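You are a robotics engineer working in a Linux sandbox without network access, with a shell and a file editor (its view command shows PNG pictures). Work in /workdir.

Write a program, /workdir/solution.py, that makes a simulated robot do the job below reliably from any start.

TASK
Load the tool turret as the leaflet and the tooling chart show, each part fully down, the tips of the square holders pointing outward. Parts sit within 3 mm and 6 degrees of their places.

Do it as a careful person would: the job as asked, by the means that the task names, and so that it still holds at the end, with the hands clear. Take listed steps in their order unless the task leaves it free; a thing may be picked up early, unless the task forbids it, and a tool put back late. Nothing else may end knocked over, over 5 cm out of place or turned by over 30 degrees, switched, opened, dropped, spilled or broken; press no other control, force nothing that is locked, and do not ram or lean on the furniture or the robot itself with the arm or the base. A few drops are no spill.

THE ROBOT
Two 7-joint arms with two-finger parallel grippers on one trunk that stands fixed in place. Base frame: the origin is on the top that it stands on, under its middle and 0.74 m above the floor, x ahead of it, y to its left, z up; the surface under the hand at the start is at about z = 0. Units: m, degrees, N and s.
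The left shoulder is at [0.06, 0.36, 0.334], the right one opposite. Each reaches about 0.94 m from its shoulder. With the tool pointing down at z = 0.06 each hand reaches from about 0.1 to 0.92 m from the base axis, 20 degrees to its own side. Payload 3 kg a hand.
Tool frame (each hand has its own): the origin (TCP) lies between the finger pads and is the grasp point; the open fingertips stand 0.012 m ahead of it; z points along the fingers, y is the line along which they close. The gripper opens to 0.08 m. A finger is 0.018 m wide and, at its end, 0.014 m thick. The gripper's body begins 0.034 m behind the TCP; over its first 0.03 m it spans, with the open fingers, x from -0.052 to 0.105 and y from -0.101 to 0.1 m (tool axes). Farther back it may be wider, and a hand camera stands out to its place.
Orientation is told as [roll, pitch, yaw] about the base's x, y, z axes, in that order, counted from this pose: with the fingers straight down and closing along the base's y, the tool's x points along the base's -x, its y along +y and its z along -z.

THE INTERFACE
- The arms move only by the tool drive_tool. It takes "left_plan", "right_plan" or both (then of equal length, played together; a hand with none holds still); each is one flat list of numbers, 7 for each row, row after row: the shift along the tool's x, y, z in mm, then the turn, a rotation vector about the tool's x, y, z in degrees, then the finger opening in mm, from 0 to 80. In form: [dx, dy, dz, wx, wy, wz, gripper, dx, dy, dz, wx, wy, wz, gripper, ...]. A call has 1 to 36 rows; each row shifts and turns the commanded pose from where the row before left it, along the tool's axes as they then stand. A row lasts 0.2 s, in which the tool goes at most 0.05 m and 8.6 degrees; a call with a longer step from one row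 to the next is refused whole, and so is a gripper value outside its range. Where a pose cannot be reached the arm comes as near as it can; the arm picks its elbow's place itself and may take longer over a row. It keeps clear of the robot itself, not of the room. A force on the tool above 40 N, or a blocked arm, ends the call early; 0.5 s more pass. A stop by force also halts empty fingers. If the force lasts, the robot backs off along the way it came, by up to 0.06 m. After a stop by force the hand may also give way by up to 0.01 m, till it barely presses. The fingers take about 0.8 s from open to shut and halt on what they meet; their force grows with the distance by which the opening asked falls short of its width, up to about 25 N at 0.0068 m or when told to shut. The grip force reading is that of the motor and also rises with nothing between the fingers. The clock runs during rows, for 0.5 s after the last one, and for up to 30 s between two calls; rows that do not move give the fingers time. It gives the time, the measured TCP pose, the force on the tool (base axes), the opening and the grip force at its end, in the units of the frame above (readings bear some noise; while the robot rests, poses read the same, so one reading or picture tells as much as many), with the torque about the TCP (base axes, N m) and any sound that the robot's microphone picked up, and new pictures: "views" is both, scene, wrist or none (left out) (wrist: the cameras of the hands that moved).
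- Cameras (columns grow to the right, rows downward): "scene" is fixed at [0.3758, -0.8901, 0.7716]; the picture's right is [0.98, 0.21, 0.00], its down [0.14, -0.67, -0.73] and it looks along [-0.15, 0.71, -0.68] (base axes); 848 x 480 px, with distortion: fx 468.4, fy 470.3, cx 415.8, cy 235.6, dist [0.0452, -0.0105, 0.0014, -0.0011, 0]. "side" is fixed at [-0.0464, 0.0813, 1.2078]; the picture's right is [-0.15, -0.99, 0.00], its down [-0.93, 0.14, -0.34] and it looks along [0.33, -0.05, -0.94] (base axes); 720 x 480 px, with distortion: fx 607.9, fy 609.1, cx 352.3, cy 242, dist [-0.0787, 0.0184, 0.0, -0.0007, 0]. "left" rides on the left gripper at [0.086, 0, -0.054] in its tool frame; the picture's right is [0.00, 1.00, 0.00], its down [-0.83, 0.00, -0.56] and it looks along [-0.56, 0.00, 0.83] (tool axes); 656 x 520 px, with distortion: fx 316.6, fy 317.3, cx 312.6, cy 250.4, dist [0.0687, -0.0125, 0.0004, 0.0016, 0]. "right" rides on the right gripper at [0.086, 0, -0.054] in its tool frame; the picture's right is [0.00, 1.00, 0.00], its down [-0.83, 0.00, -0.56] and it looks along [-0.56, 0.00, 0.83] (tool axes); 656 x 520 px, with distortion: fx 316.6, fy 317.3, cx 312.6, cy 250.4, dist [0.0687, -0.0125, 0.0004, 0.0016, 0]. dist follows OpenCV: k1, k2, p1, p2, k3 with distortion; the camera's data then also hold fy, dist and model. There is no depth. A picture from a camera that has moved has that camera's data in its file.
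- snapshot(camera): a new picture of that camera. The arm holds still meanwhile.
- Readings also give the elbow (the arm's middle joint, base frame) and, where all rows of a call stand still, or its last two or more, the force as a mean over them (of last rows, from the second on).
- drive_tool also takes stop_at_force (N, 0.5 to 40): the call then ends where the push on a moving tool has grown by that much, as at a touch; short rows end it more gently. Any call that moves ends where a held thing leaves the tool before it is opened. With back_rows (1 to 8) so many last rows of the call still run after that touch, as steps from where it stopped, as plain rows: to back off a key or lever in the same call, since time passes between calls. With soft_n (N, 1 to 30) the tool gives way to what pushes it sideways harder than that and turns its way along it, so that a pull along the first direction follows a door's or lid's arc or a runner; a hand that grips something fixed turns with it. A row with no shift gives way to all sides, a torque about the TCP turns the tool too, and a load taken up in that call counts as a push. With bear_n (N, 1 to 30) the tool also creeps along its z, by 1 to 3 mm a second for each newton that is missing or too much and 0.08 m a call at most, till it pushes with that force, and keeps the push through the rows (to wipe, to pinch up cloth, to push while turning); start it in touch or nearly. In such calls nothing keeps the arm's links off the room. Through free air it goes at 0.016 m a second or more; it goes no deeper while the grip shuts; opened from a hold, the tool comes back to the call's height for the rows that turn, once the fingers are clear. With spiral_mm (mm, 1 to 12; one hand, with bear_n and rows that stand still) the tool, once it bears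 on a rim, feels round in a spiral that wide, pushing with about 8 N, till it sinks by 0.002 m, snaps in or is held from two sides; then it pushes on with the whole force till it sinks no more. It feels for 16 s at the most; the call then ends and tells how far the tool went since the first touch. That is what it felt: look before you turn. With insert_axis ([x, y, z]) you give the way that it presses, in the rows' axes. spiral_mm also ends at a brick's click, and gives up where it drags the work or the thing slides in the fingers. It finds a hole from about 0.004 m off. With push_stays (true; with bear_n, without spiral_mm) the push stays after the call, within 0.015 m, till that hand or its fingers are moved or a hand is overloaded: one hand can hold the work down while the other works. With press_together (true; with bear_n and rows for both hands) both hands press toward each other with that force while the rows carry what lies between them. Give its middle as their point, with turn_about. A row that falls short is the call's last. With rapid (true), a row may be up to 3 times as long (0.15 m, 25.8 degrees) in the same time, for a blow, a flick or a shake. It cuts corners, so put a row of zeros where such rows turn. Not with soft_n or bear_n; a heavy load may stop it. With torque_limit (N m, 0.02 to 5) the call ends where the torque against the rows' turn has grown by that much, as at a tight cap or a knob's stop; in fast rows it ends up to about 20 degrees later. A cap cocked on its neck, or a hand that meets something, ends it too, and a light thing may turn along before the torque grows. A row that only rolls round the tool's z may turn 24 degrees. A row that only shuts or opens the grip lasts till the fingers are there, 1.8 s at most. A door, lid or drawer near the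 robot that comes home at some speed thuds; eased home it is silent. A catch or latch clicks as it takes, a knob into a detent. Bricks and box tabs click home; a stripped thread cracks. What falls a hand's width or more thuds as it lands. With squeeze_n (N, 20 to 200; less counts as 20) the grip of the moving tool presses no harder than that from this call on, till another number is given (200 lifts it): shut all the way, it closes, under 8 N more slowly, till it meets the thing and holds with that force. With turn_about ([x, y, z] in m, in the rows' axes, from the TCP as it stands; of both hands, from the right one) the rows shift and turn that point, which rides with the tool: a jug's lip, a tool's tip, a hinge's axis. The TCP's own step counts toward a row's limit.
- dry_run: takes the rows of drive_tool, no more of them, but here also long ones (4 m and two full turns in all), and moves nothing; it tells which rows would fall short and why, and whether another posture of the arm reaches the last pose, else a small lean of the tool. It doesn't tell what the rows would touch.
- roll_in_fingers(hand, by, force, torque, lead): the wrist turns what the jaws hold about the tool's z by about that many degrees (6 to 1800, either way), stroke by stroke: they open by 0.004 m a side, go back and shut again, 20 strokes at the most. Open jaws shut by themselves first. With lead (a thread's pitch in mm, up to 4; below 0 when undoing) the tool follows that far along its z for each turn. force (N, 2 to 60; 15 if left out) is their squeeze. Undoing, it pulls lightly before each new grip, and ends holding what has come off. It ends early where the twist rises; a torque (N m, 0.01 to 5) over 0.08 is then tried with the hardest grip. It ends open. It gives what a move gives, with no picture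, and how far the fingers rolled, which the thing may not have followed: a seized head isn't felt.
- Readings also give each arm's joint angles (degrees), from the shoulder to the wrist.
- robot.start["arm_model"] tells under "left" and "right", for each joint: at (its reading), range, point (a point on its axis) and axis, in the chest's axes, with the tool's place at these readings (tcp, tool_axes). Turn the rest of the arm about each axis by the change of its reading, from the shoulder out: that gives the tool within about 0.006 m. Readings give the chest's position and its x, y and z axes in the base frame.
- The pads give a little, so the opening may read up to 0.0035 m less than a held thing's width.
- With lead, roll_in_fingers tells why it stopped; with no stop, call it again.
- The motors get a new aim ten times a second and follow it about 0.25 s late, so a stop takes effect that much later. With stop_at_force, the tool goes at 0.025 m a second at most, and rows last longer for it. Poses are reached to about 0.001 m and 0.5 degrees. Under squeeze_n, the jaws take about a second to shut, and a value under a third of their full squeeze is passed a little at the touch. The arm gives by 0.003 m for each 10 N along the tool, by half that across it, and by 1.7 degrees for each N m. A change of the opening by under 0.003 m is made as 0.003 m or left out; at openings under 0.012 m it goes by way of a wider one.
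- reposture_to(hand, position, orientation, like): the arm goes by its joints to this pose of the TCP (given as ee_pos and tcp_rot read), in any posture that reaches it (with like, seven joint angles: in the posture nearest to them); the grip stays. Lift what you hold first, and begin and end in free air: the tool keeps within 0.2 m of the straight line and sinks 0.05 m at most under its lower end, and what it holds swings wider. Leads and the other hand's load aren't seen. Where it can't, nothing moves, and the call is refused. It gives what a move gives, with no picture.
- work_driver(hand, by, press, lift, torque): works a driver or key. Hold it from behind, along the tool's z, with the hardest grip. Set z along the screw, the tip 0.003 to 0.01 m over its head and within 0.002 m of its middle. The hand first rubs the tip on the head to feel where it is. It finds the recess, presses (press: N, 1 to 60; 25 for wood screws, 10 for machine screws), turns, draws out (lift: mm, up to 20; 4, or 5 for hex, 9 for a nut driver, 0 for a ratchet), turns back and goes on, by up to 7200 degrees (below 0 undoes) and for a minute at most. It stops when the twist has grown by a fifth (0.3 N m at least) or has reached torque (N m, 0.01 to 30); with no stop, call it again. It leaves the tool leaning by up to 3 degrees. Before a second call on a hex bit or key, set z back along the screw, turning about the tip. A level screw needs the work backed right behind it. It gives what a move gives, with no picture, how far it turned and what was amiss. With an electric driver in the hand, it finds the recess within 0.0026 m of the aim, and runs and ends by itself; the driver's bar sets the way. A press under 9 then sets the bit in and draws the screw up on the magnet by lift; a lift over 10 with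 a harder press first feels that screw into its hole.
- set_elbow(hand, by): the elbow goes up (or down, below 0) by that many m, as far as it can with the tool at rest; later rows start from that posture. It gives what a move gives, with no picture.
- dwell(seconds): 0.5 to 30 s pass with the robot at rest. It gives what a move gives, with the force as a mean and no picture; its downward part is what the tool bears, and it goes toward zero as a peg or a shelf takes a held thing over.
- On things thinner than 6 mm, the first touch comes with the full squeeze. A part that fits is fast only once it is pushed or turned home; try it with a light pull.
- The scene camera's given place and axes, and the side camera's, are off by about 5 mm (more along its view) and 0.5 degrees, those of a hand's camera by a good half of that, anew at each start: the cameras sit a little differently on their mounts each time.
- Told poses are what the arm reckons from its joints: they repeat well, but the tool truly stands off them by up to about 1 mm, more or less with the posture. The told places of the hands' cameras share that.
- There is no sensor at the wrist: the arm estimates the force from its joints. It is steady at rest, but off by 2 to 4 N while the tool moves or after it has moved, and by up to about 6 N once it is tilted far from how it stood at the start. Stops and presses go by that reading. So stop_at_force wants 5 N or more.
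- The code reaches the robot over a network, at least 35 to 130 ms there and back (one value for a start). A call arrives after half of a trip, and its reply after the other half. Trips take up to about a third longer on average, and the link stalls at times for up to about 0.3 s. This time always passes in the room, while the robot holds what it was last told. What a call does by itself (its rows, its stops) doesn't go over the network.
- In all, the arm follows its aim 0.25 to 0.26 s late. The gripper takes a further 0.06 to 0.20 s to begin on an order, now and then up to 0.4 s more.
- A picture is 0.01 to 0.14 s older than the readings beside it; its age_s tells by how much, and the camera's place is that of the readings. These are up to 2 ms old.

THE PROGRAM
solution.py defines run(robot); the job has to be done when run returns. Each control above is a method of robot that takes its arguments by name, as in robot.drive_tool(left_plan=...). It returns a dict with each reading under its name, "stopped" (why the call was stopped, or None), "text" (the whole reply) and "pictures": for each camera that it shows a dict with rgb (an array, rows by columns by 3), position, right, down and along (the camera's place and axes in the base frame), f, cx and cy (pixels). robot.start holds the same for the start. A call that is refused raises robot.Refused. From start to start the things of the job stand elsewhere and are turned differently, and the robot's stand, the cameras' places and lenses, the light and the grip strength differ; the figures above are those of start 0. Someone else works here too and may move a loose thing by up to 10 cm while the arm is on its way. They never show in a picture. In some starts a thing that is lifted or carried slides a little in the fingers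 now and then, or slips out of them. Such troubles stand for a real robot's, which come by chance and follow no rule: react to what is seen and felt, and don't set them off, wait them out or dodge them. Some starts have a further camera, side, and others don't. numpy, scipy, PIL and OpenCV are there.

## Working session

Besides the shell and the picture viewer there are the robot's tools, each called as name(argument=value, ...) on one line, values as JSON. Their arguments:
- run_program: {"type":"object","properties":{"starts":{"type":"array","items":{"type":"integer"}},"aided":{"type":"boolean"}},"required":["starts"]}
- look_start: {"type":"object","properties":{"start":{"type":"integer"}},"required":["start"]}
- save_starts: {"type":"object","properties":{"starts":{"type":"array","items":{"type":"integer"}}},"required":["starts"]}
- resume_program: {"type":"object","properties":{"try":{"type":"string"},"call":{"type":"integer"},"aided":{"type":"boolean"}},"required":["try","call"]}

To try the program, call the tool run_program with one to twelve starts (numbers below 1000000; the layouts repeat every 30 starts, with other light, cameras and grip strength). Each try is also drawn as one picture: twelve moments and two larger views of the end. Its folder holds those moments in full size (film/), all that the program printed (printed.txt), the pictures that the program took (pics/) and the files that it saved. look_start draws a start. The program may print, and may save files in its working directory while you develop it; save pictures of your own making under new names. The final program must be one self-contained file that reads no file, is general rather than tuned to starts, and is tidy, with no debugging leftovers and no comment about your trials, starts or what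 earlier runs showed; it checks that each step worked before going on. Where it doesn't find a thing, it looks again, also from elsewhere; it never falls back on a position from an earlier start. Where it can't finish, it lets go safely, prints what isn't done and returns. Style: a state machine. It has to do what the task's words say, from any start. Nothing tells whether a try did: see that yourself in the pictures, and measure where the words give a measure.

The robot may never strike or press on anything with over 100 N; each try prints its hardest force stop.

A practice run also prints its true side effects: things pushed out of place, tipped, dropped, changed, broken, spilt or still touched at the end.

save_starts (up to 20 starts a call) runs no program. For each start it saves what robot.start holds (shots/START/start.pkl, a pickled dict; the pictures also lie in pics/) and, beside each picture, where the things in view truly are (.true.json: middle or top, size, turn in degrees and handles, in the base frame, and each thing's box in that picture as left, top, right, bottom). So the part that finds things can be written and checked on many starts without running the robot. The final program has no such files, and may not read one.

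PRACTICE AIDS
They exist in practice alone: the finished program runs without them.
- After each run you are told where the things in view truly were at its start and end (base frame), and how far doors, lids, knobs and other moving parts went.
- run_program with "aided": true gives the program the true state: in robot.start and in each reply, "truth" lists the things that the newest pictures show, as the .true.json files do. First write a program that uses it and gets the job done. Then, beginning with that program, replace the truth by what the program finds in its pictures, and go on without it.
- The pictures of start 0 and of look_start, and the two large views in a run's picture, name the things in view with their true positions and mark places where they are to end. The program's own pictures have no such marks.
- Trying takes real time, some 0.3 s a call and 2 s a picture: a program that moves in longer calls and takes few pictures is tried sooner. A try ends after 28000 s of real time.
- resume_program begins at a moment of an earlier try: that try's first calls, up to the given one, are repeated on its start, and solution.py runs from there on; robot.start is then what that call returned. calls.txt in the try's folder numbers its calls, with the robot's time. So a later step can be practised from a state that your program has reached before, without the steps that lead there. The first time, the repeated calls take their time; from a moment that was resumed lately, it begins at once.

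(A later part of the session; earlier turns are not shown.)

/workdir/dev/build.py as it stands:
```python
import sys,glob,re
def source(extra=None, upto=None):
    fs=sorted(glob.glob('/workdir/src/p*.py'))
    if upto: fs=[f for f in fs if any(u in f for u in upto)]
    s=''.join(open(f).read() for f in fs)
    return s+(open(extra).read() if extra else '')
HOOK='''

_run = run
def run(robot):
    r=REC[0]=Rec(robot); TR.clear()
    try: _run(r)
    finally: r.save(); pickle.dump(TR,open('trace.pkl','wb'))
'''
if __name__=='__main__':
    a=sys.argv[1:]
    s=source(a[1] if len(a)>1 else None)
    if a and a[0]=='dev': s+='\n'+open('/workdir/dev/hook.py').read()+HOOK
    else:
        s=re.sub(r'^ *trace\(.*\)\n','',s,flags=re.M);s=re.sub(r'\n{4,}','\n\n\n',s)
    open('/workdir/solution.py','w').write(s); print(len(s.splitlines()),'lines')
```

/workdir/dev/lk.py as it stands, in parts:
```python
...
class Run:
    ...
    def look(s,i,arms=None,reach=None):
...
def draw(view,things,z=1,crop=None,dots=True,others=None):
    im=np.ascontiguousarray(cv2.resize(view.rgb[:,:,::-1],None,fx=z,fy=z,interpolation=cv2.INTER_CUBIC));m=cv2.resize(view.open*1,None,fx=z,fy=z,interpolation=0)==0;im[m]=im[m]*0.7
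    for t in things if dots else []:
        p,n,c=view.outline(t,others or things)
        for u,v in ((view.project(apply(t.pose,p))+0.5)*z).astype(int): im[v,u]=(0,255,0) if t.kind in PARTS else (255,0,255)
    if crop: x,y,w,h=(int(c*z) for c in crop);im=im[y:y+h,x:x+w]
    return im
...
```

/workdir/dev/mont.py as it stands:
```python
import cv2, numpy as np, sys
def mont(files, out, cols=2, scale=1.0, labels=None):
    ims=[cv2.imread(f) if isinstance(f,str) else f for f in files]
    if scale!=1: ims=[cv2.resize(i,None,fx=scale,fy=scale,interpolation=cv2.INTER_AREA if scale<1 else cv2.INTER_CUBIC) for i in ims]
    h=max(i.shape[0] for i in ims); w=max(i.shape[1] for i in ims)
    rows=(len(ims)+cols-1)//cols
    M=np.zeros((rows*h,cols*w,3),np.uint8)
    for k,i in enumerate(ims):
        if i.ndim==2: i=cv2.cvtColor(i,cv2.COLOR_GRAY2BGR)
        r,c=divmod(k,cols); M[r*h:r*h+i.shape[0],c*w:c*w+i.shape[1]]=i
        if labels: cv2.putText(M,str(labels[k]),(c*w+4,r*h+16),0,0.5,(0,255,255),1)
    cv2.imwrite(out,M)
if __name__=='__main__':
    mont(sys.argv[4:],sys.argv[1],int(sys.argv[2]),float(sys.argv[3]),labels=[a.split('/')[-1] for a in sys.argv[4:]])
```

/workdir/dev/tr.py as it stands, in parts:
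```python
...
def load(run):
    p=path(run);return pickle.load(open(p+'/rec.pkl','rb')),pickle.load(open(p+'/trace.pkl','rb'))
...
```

```bash
cd /workdir/dev; export OMP_NUM_THREADS=1 OPENBLAS_NUM_THREADS=1; python tr.py 024_start132 150 170 -c | cut -c1-220 | head -60; python tr.py 024_start132 412 450 | cut -c1-200 | head -50
```

```text
150 confirm red stopper [0.95 0.95 0.79] moved [-0.3 -0.1 -0. ] err[ 0.5 -0.3 -0. ] tilt 0.0/0
150 == PLAN round holder [413. -80.  34.] tilt 0 left lean 15 cost 2.7 job 2 q [ 31  20  18 127  16  32 -90]
154 confirm round holder [0.34 0.95 0.59] moved [-0.6  0.8 -0. ] err[-0.2  0.4  0. ] tilt 0.0/0
157 !! TROUBLE the left hand was stopped on its way
158 --REVIEW cpu 91 real 515
168 confirm round holder [0.84 0.93 0.74] moved [-0.  -1.4  0. ] err[-0.3 -0.9  0. ] tilt 0.0/0
168 confirm round holder [0.8  0.9  0.68] moved [-0.  -1.1  0. ] err[ 0.1 -0.6  0. ] tilt 0.0/0
168 confirm red stopper [0.92 0.93 0.78] moved [-1.2 -0.9  0. ] err[-0.7 -0.9 -0. ] tilt 0.0/0
168 confirm red stopper [0.93 0.94 0.85] moved [-0.6 -0.5  0. ] err[ 0.2 -0.7 -0. ] tilt 0.0/0
168 confirm square holder [0.5  0.95 0.68] moved [-0.1 -1.1  0. ] err[ 0.5 -1.1 -0.5] tilt 0.0/0
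168 confirm square holder [0.31 0.97 0.63] moved [-0.1 -0.1  0. ] err[-0.1 -1.  -0.5] tilt 0.0/0
168 confirm holder stand [0.94 0.94 0.91] moved [-0.3 -0.2  0. ] err[0.3 0.1 0. ] tilt 0.0/0
168 == PLAN round holder [413. -81.  34.] tilt 0 left lean 0 cost 2.8 job 2 q [ 25  22  26 124 -16  38 -51]
calls 451 cpu 144 real 915
414 measure [0.52 0.88 0.6 ] d [-0.2 -0.3  0.5] rot 0.0 err[-1.2 -2.  -2.1] tilt 0.0/0
416 lower short -1.9 [ 2.5 -0.8 -0.1] 
419 confirm twist drill [0.27 0.63 0.31] moved [ 2.1  2.6 -0. ] err[ 1.8  1.9 -0. ] tilt 0.0/0
419 --REVIEW cpu 136 real 877
430 --INSPECT cpu 138 real 888
449 --LET_GO cpu 144 real 910
calls 451 cpu 144 real 915
```

```bash
cd /workdir/dev; export OMP_NUM_THREADS=1 OPENBLAS_NUM_THREADS=1; python - <<'E'
import tr,numpy as np
L,T=tr.load('024_start132')
for i in range(152,160):
    n,a,r=L[i][:3]
    if isinstance(r,str): print(i,n,r);continue
    if n=='snapshot': print(i,n);continue
    print(i,n,{k:(len(v)//7 if k.endswith('plan') else v) for k,v in a.items()},r['left_ee_pos'],r['left_force'],r['stopped'])
for t in T:
    if t[2]=='plan' and t[0]==150: print({k:(np.round(v,3) if isinstance(v,np.ndarray) else v) for k,v in t[3].items()})
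E
```

```text
152 reposture_to {'hand': 'left', 'position': [0.3450306169433999, -0.11491789891862203, 0.14481687150638894], 'orientation': [-6.376173352696599, -4.738515251329916, -84.82709082084584], 'like': [36.69248690416797, 17.945146138618213, 20.884548374604986, 127.50677299431214, 2.734389370973586, 34.54740716893, -30.748410364609544]} [0.3449, -0.1146, 0.1449] [0.7, -1.2, -0.3] None
153 reposture_to {'hand': 'left', 'position': [0.4137987048965884, -0.07973366508976457, 0.13789765375289553], 'orientation': [9.495869323976028e-06, -14.999961114988865, -124.32978707654333], 'like': [30.68497380833595, 19.590292277236422, 18.369096749209977, 126.71354598862428, 16.168778741947172, 32.094814337859994, -89.99682072921908]} [0.4136, -0.0798, 0.1377] [-1.5, -0.3, -0.8] None
154 snapshot
155 drive_tool {'left_plan': 1} [0.4131, -0.0787, 0.1377] [-0.3, -0.4, -1.0] None
156 drive_tool {'left_plan': 15, 'stop_at_force': 7} [0.4142, -0.0785, 0.0955] [0.3, -1.4, 0.3] stopped in row 10 (left hand): the force on the tool changed by as much as was asked; the commanded pose now lies on the row's line, as far along as the tool got
157 drive_tool {'left_plan': 7, 'stop_at_force': 7} [0.4144, -0.0783, 0.0953] [2.0, -1.7, -1.5] stopped in row 2 (left hand): the force on the tool changed by as much as was asked; the commanded pose now lies on the row's line, as far along as the tool got
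158 drive_tool {'left_plan': 9} [0.4133, -0.0784, 0.2206] [-0.5, -1.7, -1.9] None
159 reposture_to {'hand': 'left', 'position': [0.41361377690718076, -0.07881080987412897, 0.25118092181014895], 'orientation': [0.2995782787923523, -14.995841619207116, -128.32201250355058], 'like': [25.129071708456504, 7.609085766959389, 23.113666887688986, 123.45195402706688, 15.950496513850016, 47.80063399207185, -90.86903758101064]} [0.4136, -0.0784, 0.2506] [-0.1, 0.3, -1.3] None
{'cost': np.float64(2.7399601629240413), 'arm': 'left', 'part': ('round holder', array([[ 1.  ,  0.08,  0.  ,  0.41],
       [-0.08,  1.  ,  0.  , -0.08],
       [ 0.  ,  0.  ,  1.  ,  0.  ],
       [ 0.  ,  0.  ,  0.  ,  1.  ]])), 'width': 0.039, 'tool': array([[ 0.55,  0.83, -0.15,  0.41],
       [ 0.8 , -0.56, -0.21, -0.08],
       [-0.26,  0.  , -0.97,  0.06],
       [ 0.  ,  0.  ,  0.  ,  1.  ]]), 'hover': array([ 0.54,  0.34,  0.32,  2.21,  0.28,  0.56, -1.57]), 'goal': array([[-0.71,  0.71,  0.  ,  0.28],
       [-0.71, -0.71,  0.  , -0.26],
       [ 0.  ,  0.  ,  1.  ,  0.02],
       [ 0.  ,  0.  ,  0.  ,  1.  ]]), 'job': 2}
```

```bash
cd /workdir; python dev/build.py dev dev/x_drop.py
```

```text
2240 lines
```

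run_program(starts=[149,137,138,141,129,126], aided=true)

```text
start 149: the program ran to its end; ended at 2044 s after 1070 calls; force stops 0; side effects: none; picture: runs/025_start149/film.png
truly, at the start (base frame, m): round tool holder middle [0.242, 0.044, 0.034], turned -55.0 degrees; round tool holder middle [0.426, 0.193, 0.034], turned 0.0 degrees; round tool holder middle [0.423, -0.424, 0.034], turned 131.0 degrees; round tool holder middle [0.064, -0.217, 0.034], turned -158.0 degrees; square tool holder middle [0.088, 0.151, 0.033], turned 159.0 degrees; square tool holder middle [0.154, -0.124, 0.033], turned -122.0 degrees; blanking stopper middle [0.187, 0.278, 0.022], turned -50.0 degrees; blanking stopper middle [0.446, -0.342, 0.022], turned 81.0 degrees; reducing sleeve middle [0.489, 0.218, 0.019], turned -68.0 degrees; reducing sleeve middle [0.242, -0.233, 0.019], turned 102.0 degrees; twist drill middle [0.321, 0.307, 0.062], turned -93.0 degrees; reamer middle [0.331, -0.497, 0.049], turned -88.0 degrees; boring bar middle [0.376, 0.305, 0.05], turned -93.0 degrees; stock stop middle [0.365, -0.585, 0.034], turned 76.0 degrees; leaflet middle [0.625, 0.012, 0.133], turned -92.0 degrees; tool stand middle [0.321, 0.307, 0.016], turned -93.0 degrees
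truly, at the end (base frame, m): round tool holder middle [0.34, -0.014, 0.058], turned 114.0 degrees; round tool holder middle [0.426, -0.1, 0.058], turned -23.0 degrees; round tool holder middle [0.279, -0.16, 0.058], turned -172.0 degrees; round tool holder middle [0.4, -0.161, 0.058], turned 153.0 degrees; square tool holder middle [0.409, -0.03, 0.057], turned 45.0 degrees; square tool holder middle [0.242, -0.1, 0.057], turned -180.0 degrees; blanking stopper middle [0.279, -0.039, 0.058], turned -80.0 degrees; blanking stopper middle [0.34, -0.186, 0.058], turned 70.0 degrees; reducing sleeve middle [0.425, -0.1, 0.085], turned -32.0 degrees; reducing sleeve middle [0.279, -0.16, 0.085], turned 140.0 degrees; twist drill middle [0.279, -0.16, 0.122], turned -9.0 degrees; reamer middle [0.425, -0.1, 0.109], turned -1.0 degrees; boring bar middle [0.4, -0.161, 0.11], turned -71.0 degrees; stock stop middle [0.34, -0.014, 0.098], turned 154.0 degrees
align: (test) dropped the square holder
carry: (test) dropped the red stopper
carry: (test) dropped the red stopper
lift: (test) dropped the square holder
carry: the right arm was stopped (stopped (right hand): the held thing left the tool; the commanded pose is now the measured one)
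align: the square holder slipped out
grip: a square holder is not where it was
lift: (test) dropped the round holder
lift: (test) dropped the round holder
lift: (test) dropped the round holder
lift: (test) dropped the sleeve
carry: (test) dropped the sleeve
align: (test) dropped the stock stop
lift: (test) dropped the boring bar
The turret is loaded.

start 137: the program ran to its end; ended at 2945 s after 1609 calls; force stops 0; side effects: none; picture: runs/025_start137/film.png
truly, at the start (base frame, m): round tool holder middle [0.182, 0.702, 0.034], turned -173.0 degrees; round tool holder middle [0.415, 0.356, 0.034], turned -90.0 degrees; round tool holder middle [0.198, 0.135, 0.034], turned 17.0 degrees; round tool holder middle [0.146, 0.213, 0.034], turned -2.0 degrees; square tool holder middle [0.148, 0.532, 0.033], turned -156.0 degrees; square tool holder middle [0.347, 0.041, 0.033], turned 88.0 degrees; blanking stopper middle [0.439, 0.534, 0.022], turned 125.0 degrees; blanking stopper middle [0.446, -0.111, 0.022], turned 158.0 degrees; reducing sleeve middle [0.192, 0.405, 0.019], turned -153.0 degrees; reducing sleeve middle [0.206, 0.063, 0.019], turned -104.0 degrees; twist drill middle [0.33, 0.609, 0.062], turned -97.0 degrees; reamer middle [0.204, -0.215, 0.049], turned -116.0 degrees; boring bar middle [0.385, 0.603, 0.05], turned -97.0 degrees; stock stop middle [0.127, 0.063, 0.034], turned 115.0 degrees; leaflet middle [0.561, 0.279, 0.133], turned -87.0 degrees; holder stand middle [0.295, 0.475, 0.019], turned -90.0 degrees
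truly, at the end (base frame, m): round tool holder middle [0.279, 0.139, 0.058], turned 77.0 degrees; round tool holder middle [0.34, 0.286, 0.058], turned -104.0 degrees; round tool holder middle [0.401, 0.139, 0.058], turned -72.0 degrees; round tool holder middle [0.426, 0.2, 0.058], turned 112.0 degrees; square tool holder middle [0.409, 0.269, 0.057], turned 45.0 degrees; square tool holder middle [0.242, 0.2, 0.057], turned -180.0 degrees; blanking stopper middle [0.34, 0.114, 0.058], turned 34.0 degrees; blanking stopper middle [0.145, 0.26, 0.016], turned -122.0 degrees; reducing sleeve middle [0.426, 0.2, 0.085], turned 117.0 degrees; reducing sleeve middle [0.279, 0.139, 0.085], turned -122.0 degrees; twist drill middle [0.279, 0.139, 0.122], turned 171.0 degrees; reamer middle [0.426, 0.201, 0.109], turned -121.0 degrees; boring bar middle [0.401, 0.139, 0.11], turned -139.0 degrees; stock stop middle [0.34, 0.286, 0.098], turned 7.0 degrees; tool stand middle [0.33, 0.609, 0.016], turned -97.0 degrees
lift: (test) dropped the square holder
lift: (test) dropped the red stopper
align: (test) dropped the red stopper
align: (test) dropped the square holder
grip: a square holder is not where it was
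(test) GIVE UP [('red stopper', 8)] {}
lift: (test) dropped the round holder
carry: (test) dropped the round holder
carry: (test) dropped the round holder
lift: (test) dropped the round holder
carry: (test) dropped the sleeve
lift: (test) dropped the sleeve
lift: (test) dropped the stock stop
lift: (test) dropped the boring bar
align: (test) dropped the reamer
carry: (test) dropped the twist drill
grip: the left hand was stopped on its way
grip: the left hand was stopped on its way
grip: the left hand was stopped on its way
grip: the left hand was stopped on its way
grip: the left hand was stopped on its way
grip: the left hand was stopped on its way
grip: the left hand was stopped on its way
grip: the left hand was stopped on its way
grip: the left hand was stopped on its way
grip: the left hand was stopped on its way
grip: the left hand was stopped on its way
grip: the left hand was stopped on its way
grip: the left hand was stopped on its way
grip: the left hand was stopped on its way
grip: the left hand was stopped on its way
grip: the left hand was stopped on its way
grip: the left hand was stopped on its way
grip: the left hand was stopped on its way
grip: the left hand was stopped on its way
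grip: the left hand was stopped on its way
grip: the left hand was stopped on its way
grip: the left hand was stopped on its way
grip: the left hand was stopped on its way
grip: the left hand was stopped on its way
grip: the left hand was stopped on its way
grip: the left hand was stopped on its way
grip: the left hand was stopped on its way
grip: the left hand was stopped on its way
Not done: red stopper in station 8

start 138: the program ran to its end; ended at 1454 s after 792 calls; force stops 0; side effects: none; picture: runs/025_start138/film.png
truly, at the start (base frame, m): round tool holder middle [0.533, 0.641, 0.034], turned 91.0 degrees; round tool holder middle [0.401, 0.348, 0.034], turned -75.0 degrees; round tool holder middle [0.186, 0.164, 0.034], turned 71.0 degrees; round tool holder middle [0.43, -0.018, 0.034], turned -179.0 degrees; square tool holder middle [0.09, 0.573, 0.033], turned -20.0 degrees; square tool holder middle [0.229, 0.081, 0.033], turned -173.0 degrees; blanking stopper middle [0.177, 0.718, 0.022], turned 98.0 degrees; blanking stopper middle [0.107, 0.108, 0.022], turned 92.0 degrees; reducing sleeve middle [0.434, 0.697, 0.019], turned 126.0 degrees; reducing sleeve middle [0.366, 0.102, 0.019], turned 60.0 degrees; twist drill middle [0.274, 0.643, 0.062], turned -86.0 degrees; reamer middle [0.276, -0.146, 0.049], turned -91.0 degrees; boring bar middle [0.329, 0.646, 0.05], turned -86.0 degrees; stock stop middle [0.141, -0.188, 0.034], turned 37.0 degrees; tool stand middle [0.274, 0.643, 0.016], turned -86.0 degrees; holder stand middle [0.245, 0.525, 0.019], turned -90.0 degrees
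truly, at the end (base frame, m): round tool holder middle [0.29, 0.336, 0.058], turned 139.0 degrees; round tool holder middle [0.229, 0.189, 0.058], turned -17.0 degrees; round tool holder middle [0.351, 0.189, 0.058], turned 163.0 degrees; round tool holder middle [0.376, 0.25, 0.058], turned 13.0 degrees; square tool holder middle [0.359, 0.319, 0.057], turned 45.0 degrees; square tool holder middle [0.191, 0.25, 0.057], turned 180.0 degrees; blanking stopper middle [0.229, 0.311, 0.058], turned 6.0 degrees; blanking stopper middle [0.29, 0.164, 0.058], turned -73.0 degrees; reducing sleeve middle [0.229, 0.189, 0.085], turned 9.0 degrees; reducing sleeve middle [0.376, 0.25, 0.085], turned 109.0 degrees; twist drill middle [0.228, 0.189, 0.122], turned -173.0 degrees; reamer middle [0.375, 0.25, 0.109], turned -117.0 degrees; boring bar middle [0.351, 0.189, 0.11], turned -130.0 degrees; stock stop middle [0.29, 0.336, 0.098], turned -6.0 degrees; tool stand middle [0.273, 0.643, 0.016], turned -86.0 degrees; holder stand middle [0.245, 0.525, 0.019], turned -90.0 degrees
lift: (test) dropped the square holder
carry: (test) dropped the square holder
lift: (test) dropped the red stopper
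lift: (test) dropped the round holder
carry: (test) dropped the round holder
carry: (test) dropped the round holder
carry: (test) dropped the round holder
lift: (test) dropped the sleeve
carry: (test) dropped the sleeve
lift: (test) dropped the stock stop
carry: (test) dropped the reamer
lift: (test) dropped the twist drill
The turret is loaded.

start 141: the program ran to its end; ended at 1607 s after 906 calls; force stops 0; side effects: none; picture: runs/025_start141/film.png
truly, at the start (base frame, m): round tool holder middle [0.093, 0.585, 0.034], turned -49.0 degrees; round tool holder middle [0.442, 0.484, 0.034], turned 114.0 degrees; round tool holder middle [0.12, -0.142, 0.034], turned -156.0 degrees; round tool holder middle [0.417, -0.062, 0.034], turned 168.0 degrees; square tool holder middle [0.324, 0.345, 0.033], turned 171.0 degrees; square tool holder middle [0.152, -0.011, 0.033], turned 26.0 degrees; blanking stopper middle [0.233, 0.289, 0.022], turned -1.0 degrees; blanking stopper middle [0.212, 0.072, 0.022], turned -6.0 degrees; reducing sleeve middle [0.226, 0.625, 0.019], turned -44.0 degrees; reducing sleeve middle [0.32, -0.268, 0.019], turned -121.0 degrees; twist drill middle [0.411, 0.614, 0.062], turned -111.0 degrees; reamer middle [0.328, -0.189, 0.049], turned -91.0 degrees; boring bar middle [0.462, 0.595, 0.05], turned -111.0 degrees; stock stop middle [0.434, 0.069, 0.034], turned -162.0 degrees; holder stand middle [0.295, 0.475, 0.019], turned -90.0 degrees; tool stand middle [0.411, 0.614, 0.016], turned -111.0 degrees
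truly, at the end (base frame, m): round tool holder middle [0.28, 0.139, 0.058], turned -144.0 degrees; round tool holder middle [0.426, 0.2, 0.058], turned 96.0 degrees; round tool holder middle [0.401, 0.139, 0.058], turned 44.0 degrees; round tool holder middle [0.34, 0.286, 0.058], turned 53.0 degrees; square tool holder middle [0.409, 0.269, 0.057], turned 45.0 degrees; square tool holder middle [0.242, 0.2, 0.057], turned 180.0 degrees; blanking stopper middle [0.34, 0.114, 0.058], turned 170.0 degrees; blanking stopper middle [0.279, 0.261, 0.058], turned 61.0 degrees; reducing sleeve middle [0.28, 0.139, 0.085], turned -167.0 degrees; reducing sleeve middle [0.426, 0.2, 0.085], turned 58.0 degrees; twist drill middle [0.28, 0.139, 0.122], turned 165.0 degrees; reamer middle [0.426, 0.2, 0.109], turned -64.0 degrees; boring bar middle [0.401, 0.139, 0.11], turned 133.0 degrees; stock stop middle [0.34, 0.286, 0.098], turned -95.0 degrees
lift: (test) dropped the square holder
carry: (test) dropped the square holder
lift: (test) dropped the red stopper
lift: (test) dropped the red stopper
lift: the round holder slipped out
lift: (test) dropped the round holder
lift: the round holder slipped out
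lift: (test) dropped the round holder
carry: the left arm was stopped (stopped (left hand): the held thing left the tool; the commanded pose is now the measured one)
lift: (test) dropped the round holder
lift: (test) dropped the sleeve
lift: (test) dropped the sleeve
lift: (test) dropped the stock stop
lift: (test) dropped the reamer
lift: (test) dropped the twist drill
The turret is loaded.

start 129: the program ran to its end; ended at 1692 s after 926 calls; force stops 0; side effects: none; picture: runs/025_start129/film.png
truly, at the start (base frame, m): round tool holder middle [0.228, 0.18, 0.034], turned -80.0 degrees; round tool holder middle [0.104, 0.187, 0.034], turned -173.0 degrees; round tool holder middle [0.396, -0.16, 0.034], turned -21.0 degrees; round tool holder middle [0.441, -0.235, 0.034], turned 25.0 degrees; square tool holder middle [0.426, 0.234, 0.033], turned -52.0 degrees; square tool holder middle [0.125, -0.123, 0.033], turned -131.0 degrees; blanking stopper middle [0.21, 0.066, 0.022], turned -24.0 degrees; blanking stopper middle [0.467, -0.117, 0.022], turned 41.0 degrees; reducing sleeve middle [0.194, 0.386, 0.019], turned -42.0 degrees; reducing sleeve middle [0.486, -0.359, 0.019], turned -10.0 degrees; twist drill middle [0.409, 0.422, 0.062], turned -121.0 degrees; reamer middle [0.32, -0.402, 0.049], turned -75.0 degrees; boring bar middle [0.456, 0.394, 0.05], turned -121.0 degrees; stock stop middle [0.224, -0.156, 0.034], turned -29.0 degrees; tooling chart middle [0.639, -0.345, 0.133], turned -90.0 degrees; leaflet middle [0.617, 0.102, 0.133], turned -86.0 degrees
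truly, at the end (base frame, m): round tool holder middle [0.426, 0.0, 0.058], turned -174.0 degrees; round tool holder middle [0.401, -0.06, 0.058], turned -157.0 degrees; round tool holder middle [0.279, -0.061, 0.058], turned -77.0 degrees; round tool holder middle [0.34, 0.086, 0.058], turned 7.0 degrees; square tool holder middle [0.41, 0.07, 0.057], turned 45.0 degrees; square tool holder middle [0.242, 0.0, 0.057], turned -180.0 degrees; blanking stopper middle [0.279, 0.061, 0.058], turned -8.0 degrees; blanking stopper middle [0.34, -0.086, 0.058], turned -62.0 degrees; reducing sleeve middle [0.426, 0.0, 0.085], turned 25.0 degrees; reducing sleeve middle [0.279, -0.061, 0.085], turned 35.0 degrees; twist drill middle [0.278, -0.061, 0.122], turned -168.0 degrees; reamer middle [0.327, -0.383, 0.077], turned -76.0 degrees; boring bar middle [0.401, -0.06, 0.11], turned 175.0 degrees; stock stop middle [0.34, 0.086, 0.098], turned 167.0 degrees
lift: (test) dropped the square holder
grip: a square holder is not where it was
lift: (test) dropped the square holder
carry: the left arm was stopped (stopped (left hand): the held thing left the tool; the commanded pose is now the measured one)
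lift: (test) dropped the red stopper
lift: (test) dropped the round holder
lift: (test) dropped the round holder
lift: (test) dropped the round holder
lower: the round holder stops 31 mm short
lower: the round holder stops 30 mm short
carry: (test) dropped the sleeve
carry: (test) dropped the stock stop
lift: (test) dropped the boring bar
carry: (test) dropped the reamer
approach: a reamer is not where it was
lift: (test) dropped the twist drill
(test) GIVE UP [('reamer', 5)] {}
Not done: reamer in station 5

start 126: the program ran to its end; ended at 1841 s after 1021 calls; force stops 0; side effects: none; picture: runs/025_start126/film.png
truly, at the start (base frame, m): round tool holder middle [0.2, 0.269, 0.034], turned 20.0 degrees; round tool holder middle [0.453, 0.464, 0.034], turned 83.0 degrees; round tool holder middle [0.452, -0.014, 0.034], turned -118.0 degrees; round tool holder middle [0.106, 0.187, 0.034], turned -156.0 degrees; square tool holder middle [0.099, 0.539, 0.033], turned 65.0 degrees; square tool holder middle [0.075, 0.103, 0.033], turned 58.0 degrees; blanking stopper middle [0.452, 0.314, 0.022], turned -161.0 degrees; blanking stopper middle [0.438, -0.119, 0.022], turned 135.0 degrees; reducing sleeve middle [0.469, 0.581, 0.019], turned 29.0 degrees; reducing sleeve middle [0.191, -0.051, 0.019], turned -145.0 degrees; twist drill middle [0.313, 0.63, 0.062], turned -87.0 degrees; reamer middle [0.319, -0.19, 0.049], turned -90.0 degrees; boring bar middle [0.368, 0.633, 0.05], turned -87.0 degrees; stock stop middle [0.328, -0.283, 0.034], turned 57.0 degrees; tooling chart middle [0.61, -0.147, 0.133], turned -94.0 degrees; leaflet middle [0.638, 0.319, 0.133], turned -90.0 degrees
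truly, at the end (base frame, m): round tool holder middle [0.401, 0.139, 0.058], turned -10.0 degrees; round tool holder middle [0.279, 0.14, 0.058], turned 22.0 degrees; round tool holder middle [0.426, 0.2, 0.058], turned -77.0 degrees; round tool holder middle [0.34, 0.286, 0.058], turned 97.0 degrees; square tool holder middle [0.41, 0.27, 0.057], turned 45.0 degrees; square tool holder middle [0.241, 0.201, 0.057], turned 177.0 degrees; blanking stopper middle [0.34, 0.115, 0.058], turned 75.0 degrees; blanking stopper middle [0.279, 0.261, 0.058], turned 71.0 degrees; reducing sleeve middle [0.28, 0.139, 0.085], turned -37.0 degrees; reducing sleeve middle [0.426, 0.2, 0.085], turned -134.0 degrees; twist drill middle [0.28, 0.139, 0.122], turned -168.0 degrees; reamer middle [0.322, -0.179, 0.077], turned -89.0 degrees; boring bar middle [0.401, 0.139, 0.11], turned -123.0 degrees; stock stop middle [0.34, 0.286, 0.098], turned -96.0 degrees; tool stand middle [0.313, 0.63, 0.016], turned -87.0 degrees
align: (test) dropped the square holder
lift: (test) dropped the square holder
lift: (test) dropped the red stopper
grip: a square holder is not where it was
carry: (test) dropped the round holder
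lift: (test) dropped the round holder
carry: (test) dropped the round holder
lift: (test) dropped the sleeve
align: (test) dropped the stock stop
lift: (test) dropped the boring bar
carry: (test) dropped the reamer
approach: a reamer is not where it was
(test) GIVE UP [('reamer', 5)] {}
Not done: reamer in station 5
```

```bash
cd /workdir/dev; export OMP_NUM_THREADS=1 OPENBLAS_NUM_THREADS=1; for r in 025_start129 025_start126; do python tr.py $r -q | grep -n -i -A14 "dropped the reamer" | cut -c1-170 | head -24; echo; done; python tr.py 025_start137 -q | grep -E "PLAN red|TROUBLE|GIVE|PLAN None" | cut -c1-170 | awk 'NR<26 || NR>60'| head -50
```

```text
74:722 !! TROUBLE (test) dropped the reamer
75-724 --REVIEW cpu 287 real 1474
76-781 == PLAN reamer [ 549. -299.   45.] tilt 0 right lean 15 cost 1.4 job 5 q [ 13   7  -6 148  -6  10  13]
77-784 confirm reamer [0.29 0.98 0.23] moved [0.1 0.6 0. ] err[222.6  84.8 -32. ] tilt 0.0/0
78-784 !! TROUBLE a reamer is not where it was
79-785 --REVIEW cpu 313 real 1589
80-791 confirm reamer [0.3  0.99 0.28] moved [-0.1  0.6  0. ] err[222.4  84.9 -32. ] tilt 0.0/0
81-791 == PLAN twist drill [409. 422.  62.] tilt 0 left lean 15 cost 1.6 job 2 q [ -13   -9    2  153    3   51 -175]
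82-796 == PLAN twist drill [413. 423.  62.] tilt 0 left lean 15 cost 1.5 job 2 q [ -20   -9    7  154   10   49 -161]
83-799 == PLAN twist drill [409. 422.  62.] tilt 0 left lean 15 cost 1.4 job 2 q [ -15   -9    4  153    3   51 -176]
84-809 --DROPPED cpu 322 real 1625
85-809 !! TROUBLE (test) dropped the twist drill
86-811 --REVIEW cpu 322 real 1626
87-817 == PLAN twist drill [409. 422.  62.] tilt 0 left lean 15 cost 1.5 job 2 q [-26 -10  14 154   9  50  10]
88-836 == PLAN None

68:775 !! TROUBLE (test) dropped the reamer
69-777 --REVIEW cpu 347 real 1566
70-834 == PLAN reamer [ 320. -188.   49.] tilt 0 left lean 0 cost 1.5 job 5 q [ 45  25  20 115 -13  42  43]
71-837 confirm reamer [-0.55  0.32  0.09] moved [ 0.4 -1.3  0. ] err[ -1.3 -10.7 -28. ] tilt 0.0/0
72-837 !! TROUBLE a reamer is not where it was
73-838 --REVIEW cpu 372 real 1676
74-848 confirm reamer [-0.52  0.36  0.18] moved [-1.2 -0.5  0. ] err[ -2.9  -9.9 -28. ] tilt 0.0/0
75-904 == PLAN twist drill [314. 630.  62.] tilt 0 left lean 15 cost 1.8 job 2 q [-37  -7 -10 150  -2  51   1]
76-925 == PLAN None
77-925 --REVIEW cpu 424 real 1855
78-964 == PLAN None
79-964 --REVIEW cpu 441 real 1912
80-1000 confirm twist drill [-0.07  0.57  0.48] moved [ 0.3  0.4 -0. ] err[ 0.5  1.1 -0. ] tilt 0.0/0
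81-1000 == PLAN None
82-1000 --GIVEUP cpu 454 real 1980

69 !! TROUBLE (test) dropped the square holder
102 == PLAN red stopper [ 446. -112.   22.] tilt 0 right lean 0 cost 1.1 job 3 q [ 28   9   4 145  -2  26 -83]
113 !! TROUBLE (test) dropped the red stopper
122 == PLAN red stopper [439. 535.  22.] tilt 0 left lean 0 cost 2.1 job 3 q [-27   4   2 153   0  23 -23]
144 == PLAN red stopper [ 446. -110.   22.] tilt 0 right lean 0 cost 1.7 job 8 q [ 29   9   4 145  -1  26  17]
159 !! TROUBLE (test) dropped the red stopper
195 !! TROUBLE (test) dropped the square holder
242 !! TROUBLE a square holder is not where it was
329 == PLAN red stopper [112. 241.  16.] tilt 70 right lean 20 cost 16.1 job None q [ 72  24  17 132  26   9 -58]
380 == PLAN None
417 == PLAN None
455 == PLAN red stopper [132. 251.  16.] tilt 70 right lean 20 cost 16.3 job None q [ 75  24  13 131  25   7 -49]
507 == PLAN None
507 --GIVEUP cpu 347 real 1243
519 !! TROUBLE (test) dropped the round holder
569 !! TROUBLE (test) dropped the round holder
616 !! TROUBLE (test) dropped the round holder
661 !! TROUBLE (test) dropped the round holder
781 !! TROUBLE (test) dropped the sleeve
844 !! TROUBLE (test) dropped the sleeve
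918 !! TROUBLE (test) dropped the stock stop
968 !! TROUBLE (test) dropped the boring bar
1011 !! TROUBLE (test) dropped the reamer
1068 !! TROUBLE (test) dropped the twist drill
1082 !! TROUBLE the left hand was stopped on its way
```

```bash
cd /workdir/dev; export OMP_NUM_THREADS=1 OPENBLAS_NUM_THREADS=1; python tr.py 025_start137 1060 1125 | cut -c1-190 | head -40; python - <<'E'
import tr,numpy as np
L,T=tr.load('025_start137')
for i in range(1074,1100):
    n,a,r=L[i][:3]
    if isinstance(r,str): print(i,n,r[:80]);continue
    if n=='snapshot': print(i,n);continue
    print(i,n,{k:(len(v)//7 if k.endswith('plan') else v) for k,v in a.items() if k not in('like','position','orientation')},r['left_ee_pos'],r['left_tcp_rot'],r['left_force'],r['left_width'],(r['stopped'] or '')[:70])
E
python tr.py 025_start137 -q | tail -22 | cut -c1-170
```

```text
1063 grip 0.012 0.0116
1065 measure [0.46 0.75 0.56] d [-0.1 -0.  -0.1] rot 0.0 err[-1.6 -1.9  0.2] tilt 0.4/0
1065 measure [0.46 0.75 0.56] d [-0.1 -0.  -0.1] rot 0.0 err[-1.6 -1.9  0.2] tilt 0.4/0
1068 --DROPPED cpu 520 real 2237
1068 !! TROUBLE (test) dropped the twist drill
1070 --REVIEW cpu 520 real 2239
1076 == PLAN twist drill [327. 588.  58.] tilt 0 left lean 15 cost 1.9 job 2 q [-20 -10 -19 154 -11  50 -13]
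1082 !! TROUBLE the left hand was stopped on its way
1083 --REVIEW cpu 524 real 2254
1089 == PLAN twist drill [327. 588.  58.] tilt 0 left lean 15 cost 1.8 job 2 q [-43  -9   2 154   3  50   6]
1095 !! TROUBLE the left hand was stopped on its way
1096 --REVIEW cpu 527 real 2269
1102 == PLAN twist drill [327. 588.  58.] tilt 0 left lean 15 cost 1.9 job 2 q [-30 -10  -7 156 -13  48 -24]
1105 == PLAN twist drill [331. 588.  58.] tilt 0 left lean 15 cost 1.8 job 2 q [-29 -10  -8 155 -13  48 -23]
1111 !! TROUBLE the left hand was stopped on its way
1112 --REVIEW cpu 530 real 2285
1118 == PLAN twist drill [327. 588.  58.] tilt 0 left lean 15 cost 2.0 job 2 q [-27 -10 -16 155   4  49  18]
1124 !! TROUBLE the left hand was stopped on its way
1125 --REVIEW cpu 532 real 2298
calls 1610 cpu 649 real 2875
1074 snapshot
1075 reposture_to {'hand': 'left'} [0.3275, 0.5703, 0.1905] [-0.1, 16.2, 93.0] [-0.1, -0.4, 1.3] 0.0 
1076 snapshot
1077 drive_tool {'left_plan': 1} [0.3274, 0.5703, 0.1904] [-0.1, 16.2, 92.8] [-0.1, -0.3, 1.2] 0.028 
1078 reposture_to {'hand': 'left'} [0.3279, 0.5888, 0.1685] [0.2, 14.9, 17.2] [1.7, -0.2, 2.8] 0.028 
1079 snapshot
1080 drive_tool {'left_plan': 1} [0.3304, 0.5887, 0.1696] [-0.3, 14.8, 17.8] [0.4, 0.9, 3.4] 0.028 
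1081 drive_tool {'left_plan': 16, 'stop_at_force': 7} [0.3302, 0.5888, 0.1109] [0.0, 15.2, 17.9] [1.9, 1.5, 2.3] 0.028 stopped in row 15 (left hand): the force on the tool changed by as muc
1082 drive_tool {'left_plan': 4, 'stop_at_force': 7} [0.3304, 0.5889, 0.1108] [0.0, 15.2, 17.9] [2.6, 1.2, 1.2] 0.028 stopped in row 2 (left hand): the force on the tool changed by as much
1083 drive_tool {'left_plan': 8} [0.3295, 0.5886, 0.2203] [0.0, 15.1, 17.9] [1.3, 0.7, 1.5] 0.028 
1084 reposture_to {'hand': 'left'} [0.3096, 0.5964, 0.248] [0.1, 16.1, -25.8] [2.6, 0.8, 2.1] 0.028 
1085 snapshot
1086 reposture_to {'hand': 'left'} [0.3113, 0.5774, 0.2485] [0.1, 16.0, 34.5] [2.3, 0.4, 1.0] 0.028 
1087 snapshot
1088 reposture_to {'hand': 'left'} [0.3282, 0.5694, 0.2483] [0.1, 16.0, 94.5] [-0.2, 2.2, 1.0] 0.028 
1089 snapshot
1090 drive_tool {'left_plan': 1} [0.328, 0.5695, 0.2482] [0.0, 16.0, 94.3] [-0.1, 2.1, 0.9] 0.028 
1091 reposture_to {'hand': 'left'} [0.3273, 0.5886, 0.1688] [0.0, 15.0, 49.3] [0.9, -0.2, 1.9] 0.028 
1092 snapshot
1093 drive_tool {'left_plan': 1} [0.3306, 0.5909, 0.1693] [-0.1, 15.1, 49.3] [-0.6, 1.2, 1.2] 0.028 
1094 drive_tool {'left_plan': 16, 'stop_at_force': 7} [0.3302, 0.5908, 0.1106] [0.0, 15.1, 49.3] [2.2, 1.1, 3.0] 0.028 stopped in row 14 (left hand): the force on the tool changed by as muc
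1095 drive_tool {'left_plan': 4, 'stop_at_force': 7} [0.3307, 0.5913, 0.1104] [0.0, 15.1, 49.3] [0.6, 0.9, 1.3] 0.028 stopped in row 2 (left hand): the force on the tool changed by as much
1096 drive_tool {'left_plan': 8} [0.3297, 0.5903, 0.2205] [-0.1, 15.0, 49.2] [1.1, 1.1, -0.4] 0.028 
1097 reposture_to {'hand': 'left'} [0.3087, 0.5916, 0.2487] [0.0, 16.3, -11.2] [2.2, 1.1, -0.3] 0.028 
1098 snapshot
1099 reposture_to {'hand': 'left'} [0.3146, 0.574, 0.2484] [0.0, 16.0, 49.5] [3.2, 1.2, 0.7] 0.028 
1490 == PLAN twist drill [324. 586.  58.] tilt 0 left lean 15 cost 2.6 job 2 q [ -33   -9   -5  155   -9   49 -197]
1496 !! TROUBLE the left hand was stopped on its way
1497 --REVIEW cpu 620 real 2708
1503 == PLAN twist drill [327. 588.  58.] tilt 0 left lean 30 cost 2.8 job 2 q [ -70   -9   19  156   40   53 -142]
1510 !! TROUBLE the left hand was stopped on its way
1511 --REVIEW cpu 623 real 2727
1517 == PLAN twist drill [327. 588.  58.] tilt 0 left lean 15 cost 2.4 job 2 q [-23 -12 -22 157   8  45  36]
1523 !! TROUBLE the left hand was stopped on its way
1524 --REVIEW cpu 626 real 2743
1530 == PLAN twist drill [327. 588.  58.] tilt 0 left lean 15 cost 2.6 job 2 q [ -55  -14   11  161   27   40 -128]
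1537 !! TROUBLE the left hand was stopped on its way
1538 --REVIEW cpu 628 real 2761
1544 == PLAN twist drill [327. 588.  58.] tilt 0 left lean 30 cost 3.0 job 2 q [ -33   -3  -17  148   21   61 -154]
1548 == PLAN twist drill [328. 583.  58.] tilt 0 left lean 15 cost 2.7 job 2 q [-65 -15  22 161  31  41  50]
1552 == PLAN twist drill [326. 588.  58.] tilt 0 left lean 15 cost 3.0 job 2 q [-47 -15   1 160  22  41  55]
1558 !! TROUBLE the left hand was stopped on its way
1559 --REVIEW cpu 636 real 2794
1565 == PLAN twist drill [327. 588.  58.] tilt 0 left lean 30 cost 3.2 job 2 q [ -29   -4  -21  147   19   62 -154]
1569 == PLAN twist drill [328. 582.  58.] tilt 0 left lean 45 cost 3.1 job 2 q [ -36    9   -9  134   11   82 -173]
1590 --INSPECT cpu 643 real 2842
1607 --LET_GO cpu 649 real 2865
calls 1610 cpu 649 real 2875
```

```bash
cd /workdir/dev; export OMP_NUM_THREADS=1 OPENBLAS_NUM_THREADS=1; python - <<'E'
from lk import *
ims=[]
for run,a,b in(('025_start129',724,740),('025_start126',837,850)):
    r=Run(run);s=[i for i in r.snaps if a<=i<=b][:3];print(s)
    for i in s:
        v,sc,arm=r.look(i);ims.append(draw(v,sc.things))
mont(ims,'/workdir/view/a.png',3)
E
```

```text
[730, 732, 734]
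[837, 844, 846]
```

View /workdir/view/a.png

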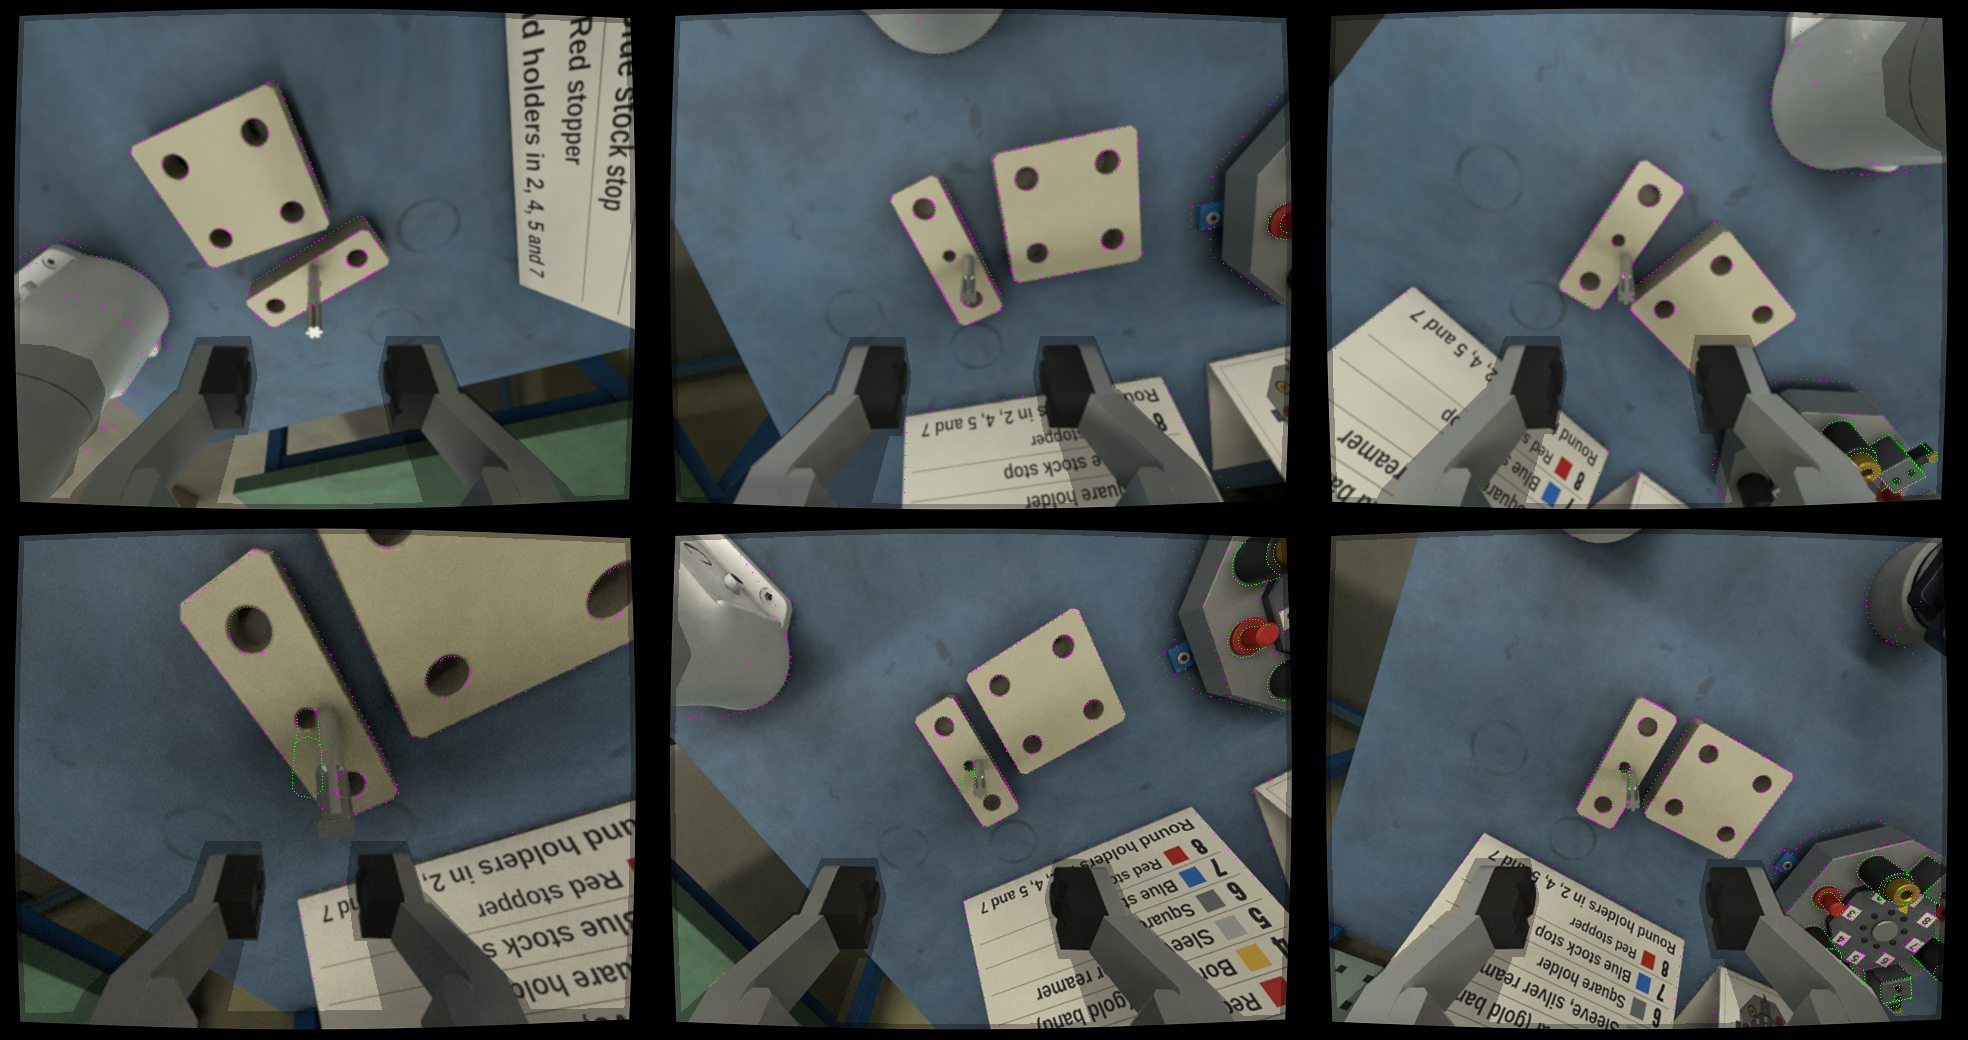

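```bash
cd /workdir/dev; export OMP_NUM_THREADS=1 OPENBLAS_NUM_THREADS=1; python rv.py 025_start137 1070 1083 -v | grep -E "REVIEW|drill"; python rv.py 025_start129 724 -v | grep -E "REVIEW|reamer";  python rv.py 025_start126 777 838 -v | grep -E "REVIEW|reamer"
```

```text
025_start137 1070 REVIEW 3 2s recons 0 [] ['MISSED twist drill [0.327, 0.588, 0.09] tilt 0', 'EXTRA twist drill [0.33 0.59 0.06] tilt 0']
     socket twist drill [ 204. -216.   62.] 0 [0 0 0]
     socket twist drill [ 204. -216.   62.] 0 [0 0 0]
     socket twist drill [279. 139. 122.] 0 [0 0 0]
     lead twist drill [327. 588.  58.] 0 [0.56 0.9  0.68]
     lead twist drill [352. 312. 114.] 0 [0 0 0]
     lead twist drill [352. 282.  62.] 90 [0.37 0.97 0.1 ]
     lead twist drill [352. 307.  66.] 0 [0.57 0.91 0.16]
     lead twist drill [505. 437.   6.] 90 [0.02 0.16 0.13]
     settle twist drill [327. 588.  58.] 0 [0.56 0.9  0.68] [0.56 0.9  0.68]
025_start137 1083 REVIEW 3 1s recons 0 [] ['MISSED twist drill [0.327, 0.588, 0.09] tilt 0', 'EXTRA twist drill [0.33 0.59 0.06] tilt 0']
     confirm twist drill [327. 588.  58.] 0 [0.43 0.85 0.64]
025_start129 724 REVIEW 3 3s recons 0 [] ['MISSED reamer [0.327, -0.383, 0.077] tilt 0']
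     socket reamer [ 320. -403.   49.] 0 [-0.1   0.55  0.29]
     socket reamer [ 320. -403.   49.] 0 [-0.1   0.55  0.29]
     socket reamer [426.   1. 109.] 0 [0 0 0]
     lead reamer [ 547. -108.   45.] 0 [0.31 0.99 0.14]
     lead reamer [ 596. -105.    6.] 90 [0.35 0.99 0.7 ]
     lead reamer [ 548. -466.   45.] 0 [0.3  0.99 0.16]
     lead reamer [ 605. -175.   45.] 0 [0.68 0.68 0.44]
     lead reamer [ 684. -130.    6.] 90 [0.89 0.89 0.77]
     lead reamer [ 356. -295.    6.] 90 [0.25 0.82 0.54]
     lead reamer [ 690. -128.    6.] 90 [0.9  0.9  0.76]
     lead reamer [669. -99.   6.] 90 [0.33 0.98 0.65]
025_start126 777 REVIEW 3 1s recons 0 [] ['MISSED reamer [0.322, -0.179, 0.077] tilt 0']
     socket reamer [427. 201. 109.] 0 [0 0 0]
     lead reamer [531.  -3.  45.] 0 [0.3  0.98 0.33]
     lead reamer [323. 285.  63.] 90 [0.25 0.98 0.12]
025_start126 838 REVIEW 3 3s recons 0 [] ['MISSED reamer [0.322, -0.179, 0.077] tilt 0']
     confirm reamer [ 320. -188.   49.] 0 [-0.52  0.36  0.18]
     socket reamer [279. 139. 109.] 0 [-0.26  0.61  0.17]
     lead reamer [449. 340.   6.] 90 [0.79 0.79 0.42]
     lead reamer [324. 118.  14.] 90 [0.33 0.51 0.62]
     lead reamer [421. 276.  45.] 0 [0.44 0.86 0.43]
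     lead reamer [423. 317.   6.] 90 [0.87 0.87 0.32]
     lead reamer [390. 458.   6.] 90 [0.49 0.67 0.17]
     lead reamer [172. 354.   6.] 90 [0.4  0.67 0.25]
     lead reamer [425. 342.   6.] 90 [-0.04  0.49  0.13]
     lead reamer [446. 370.   6.] 90 [0.68 0.7  0.33]
```

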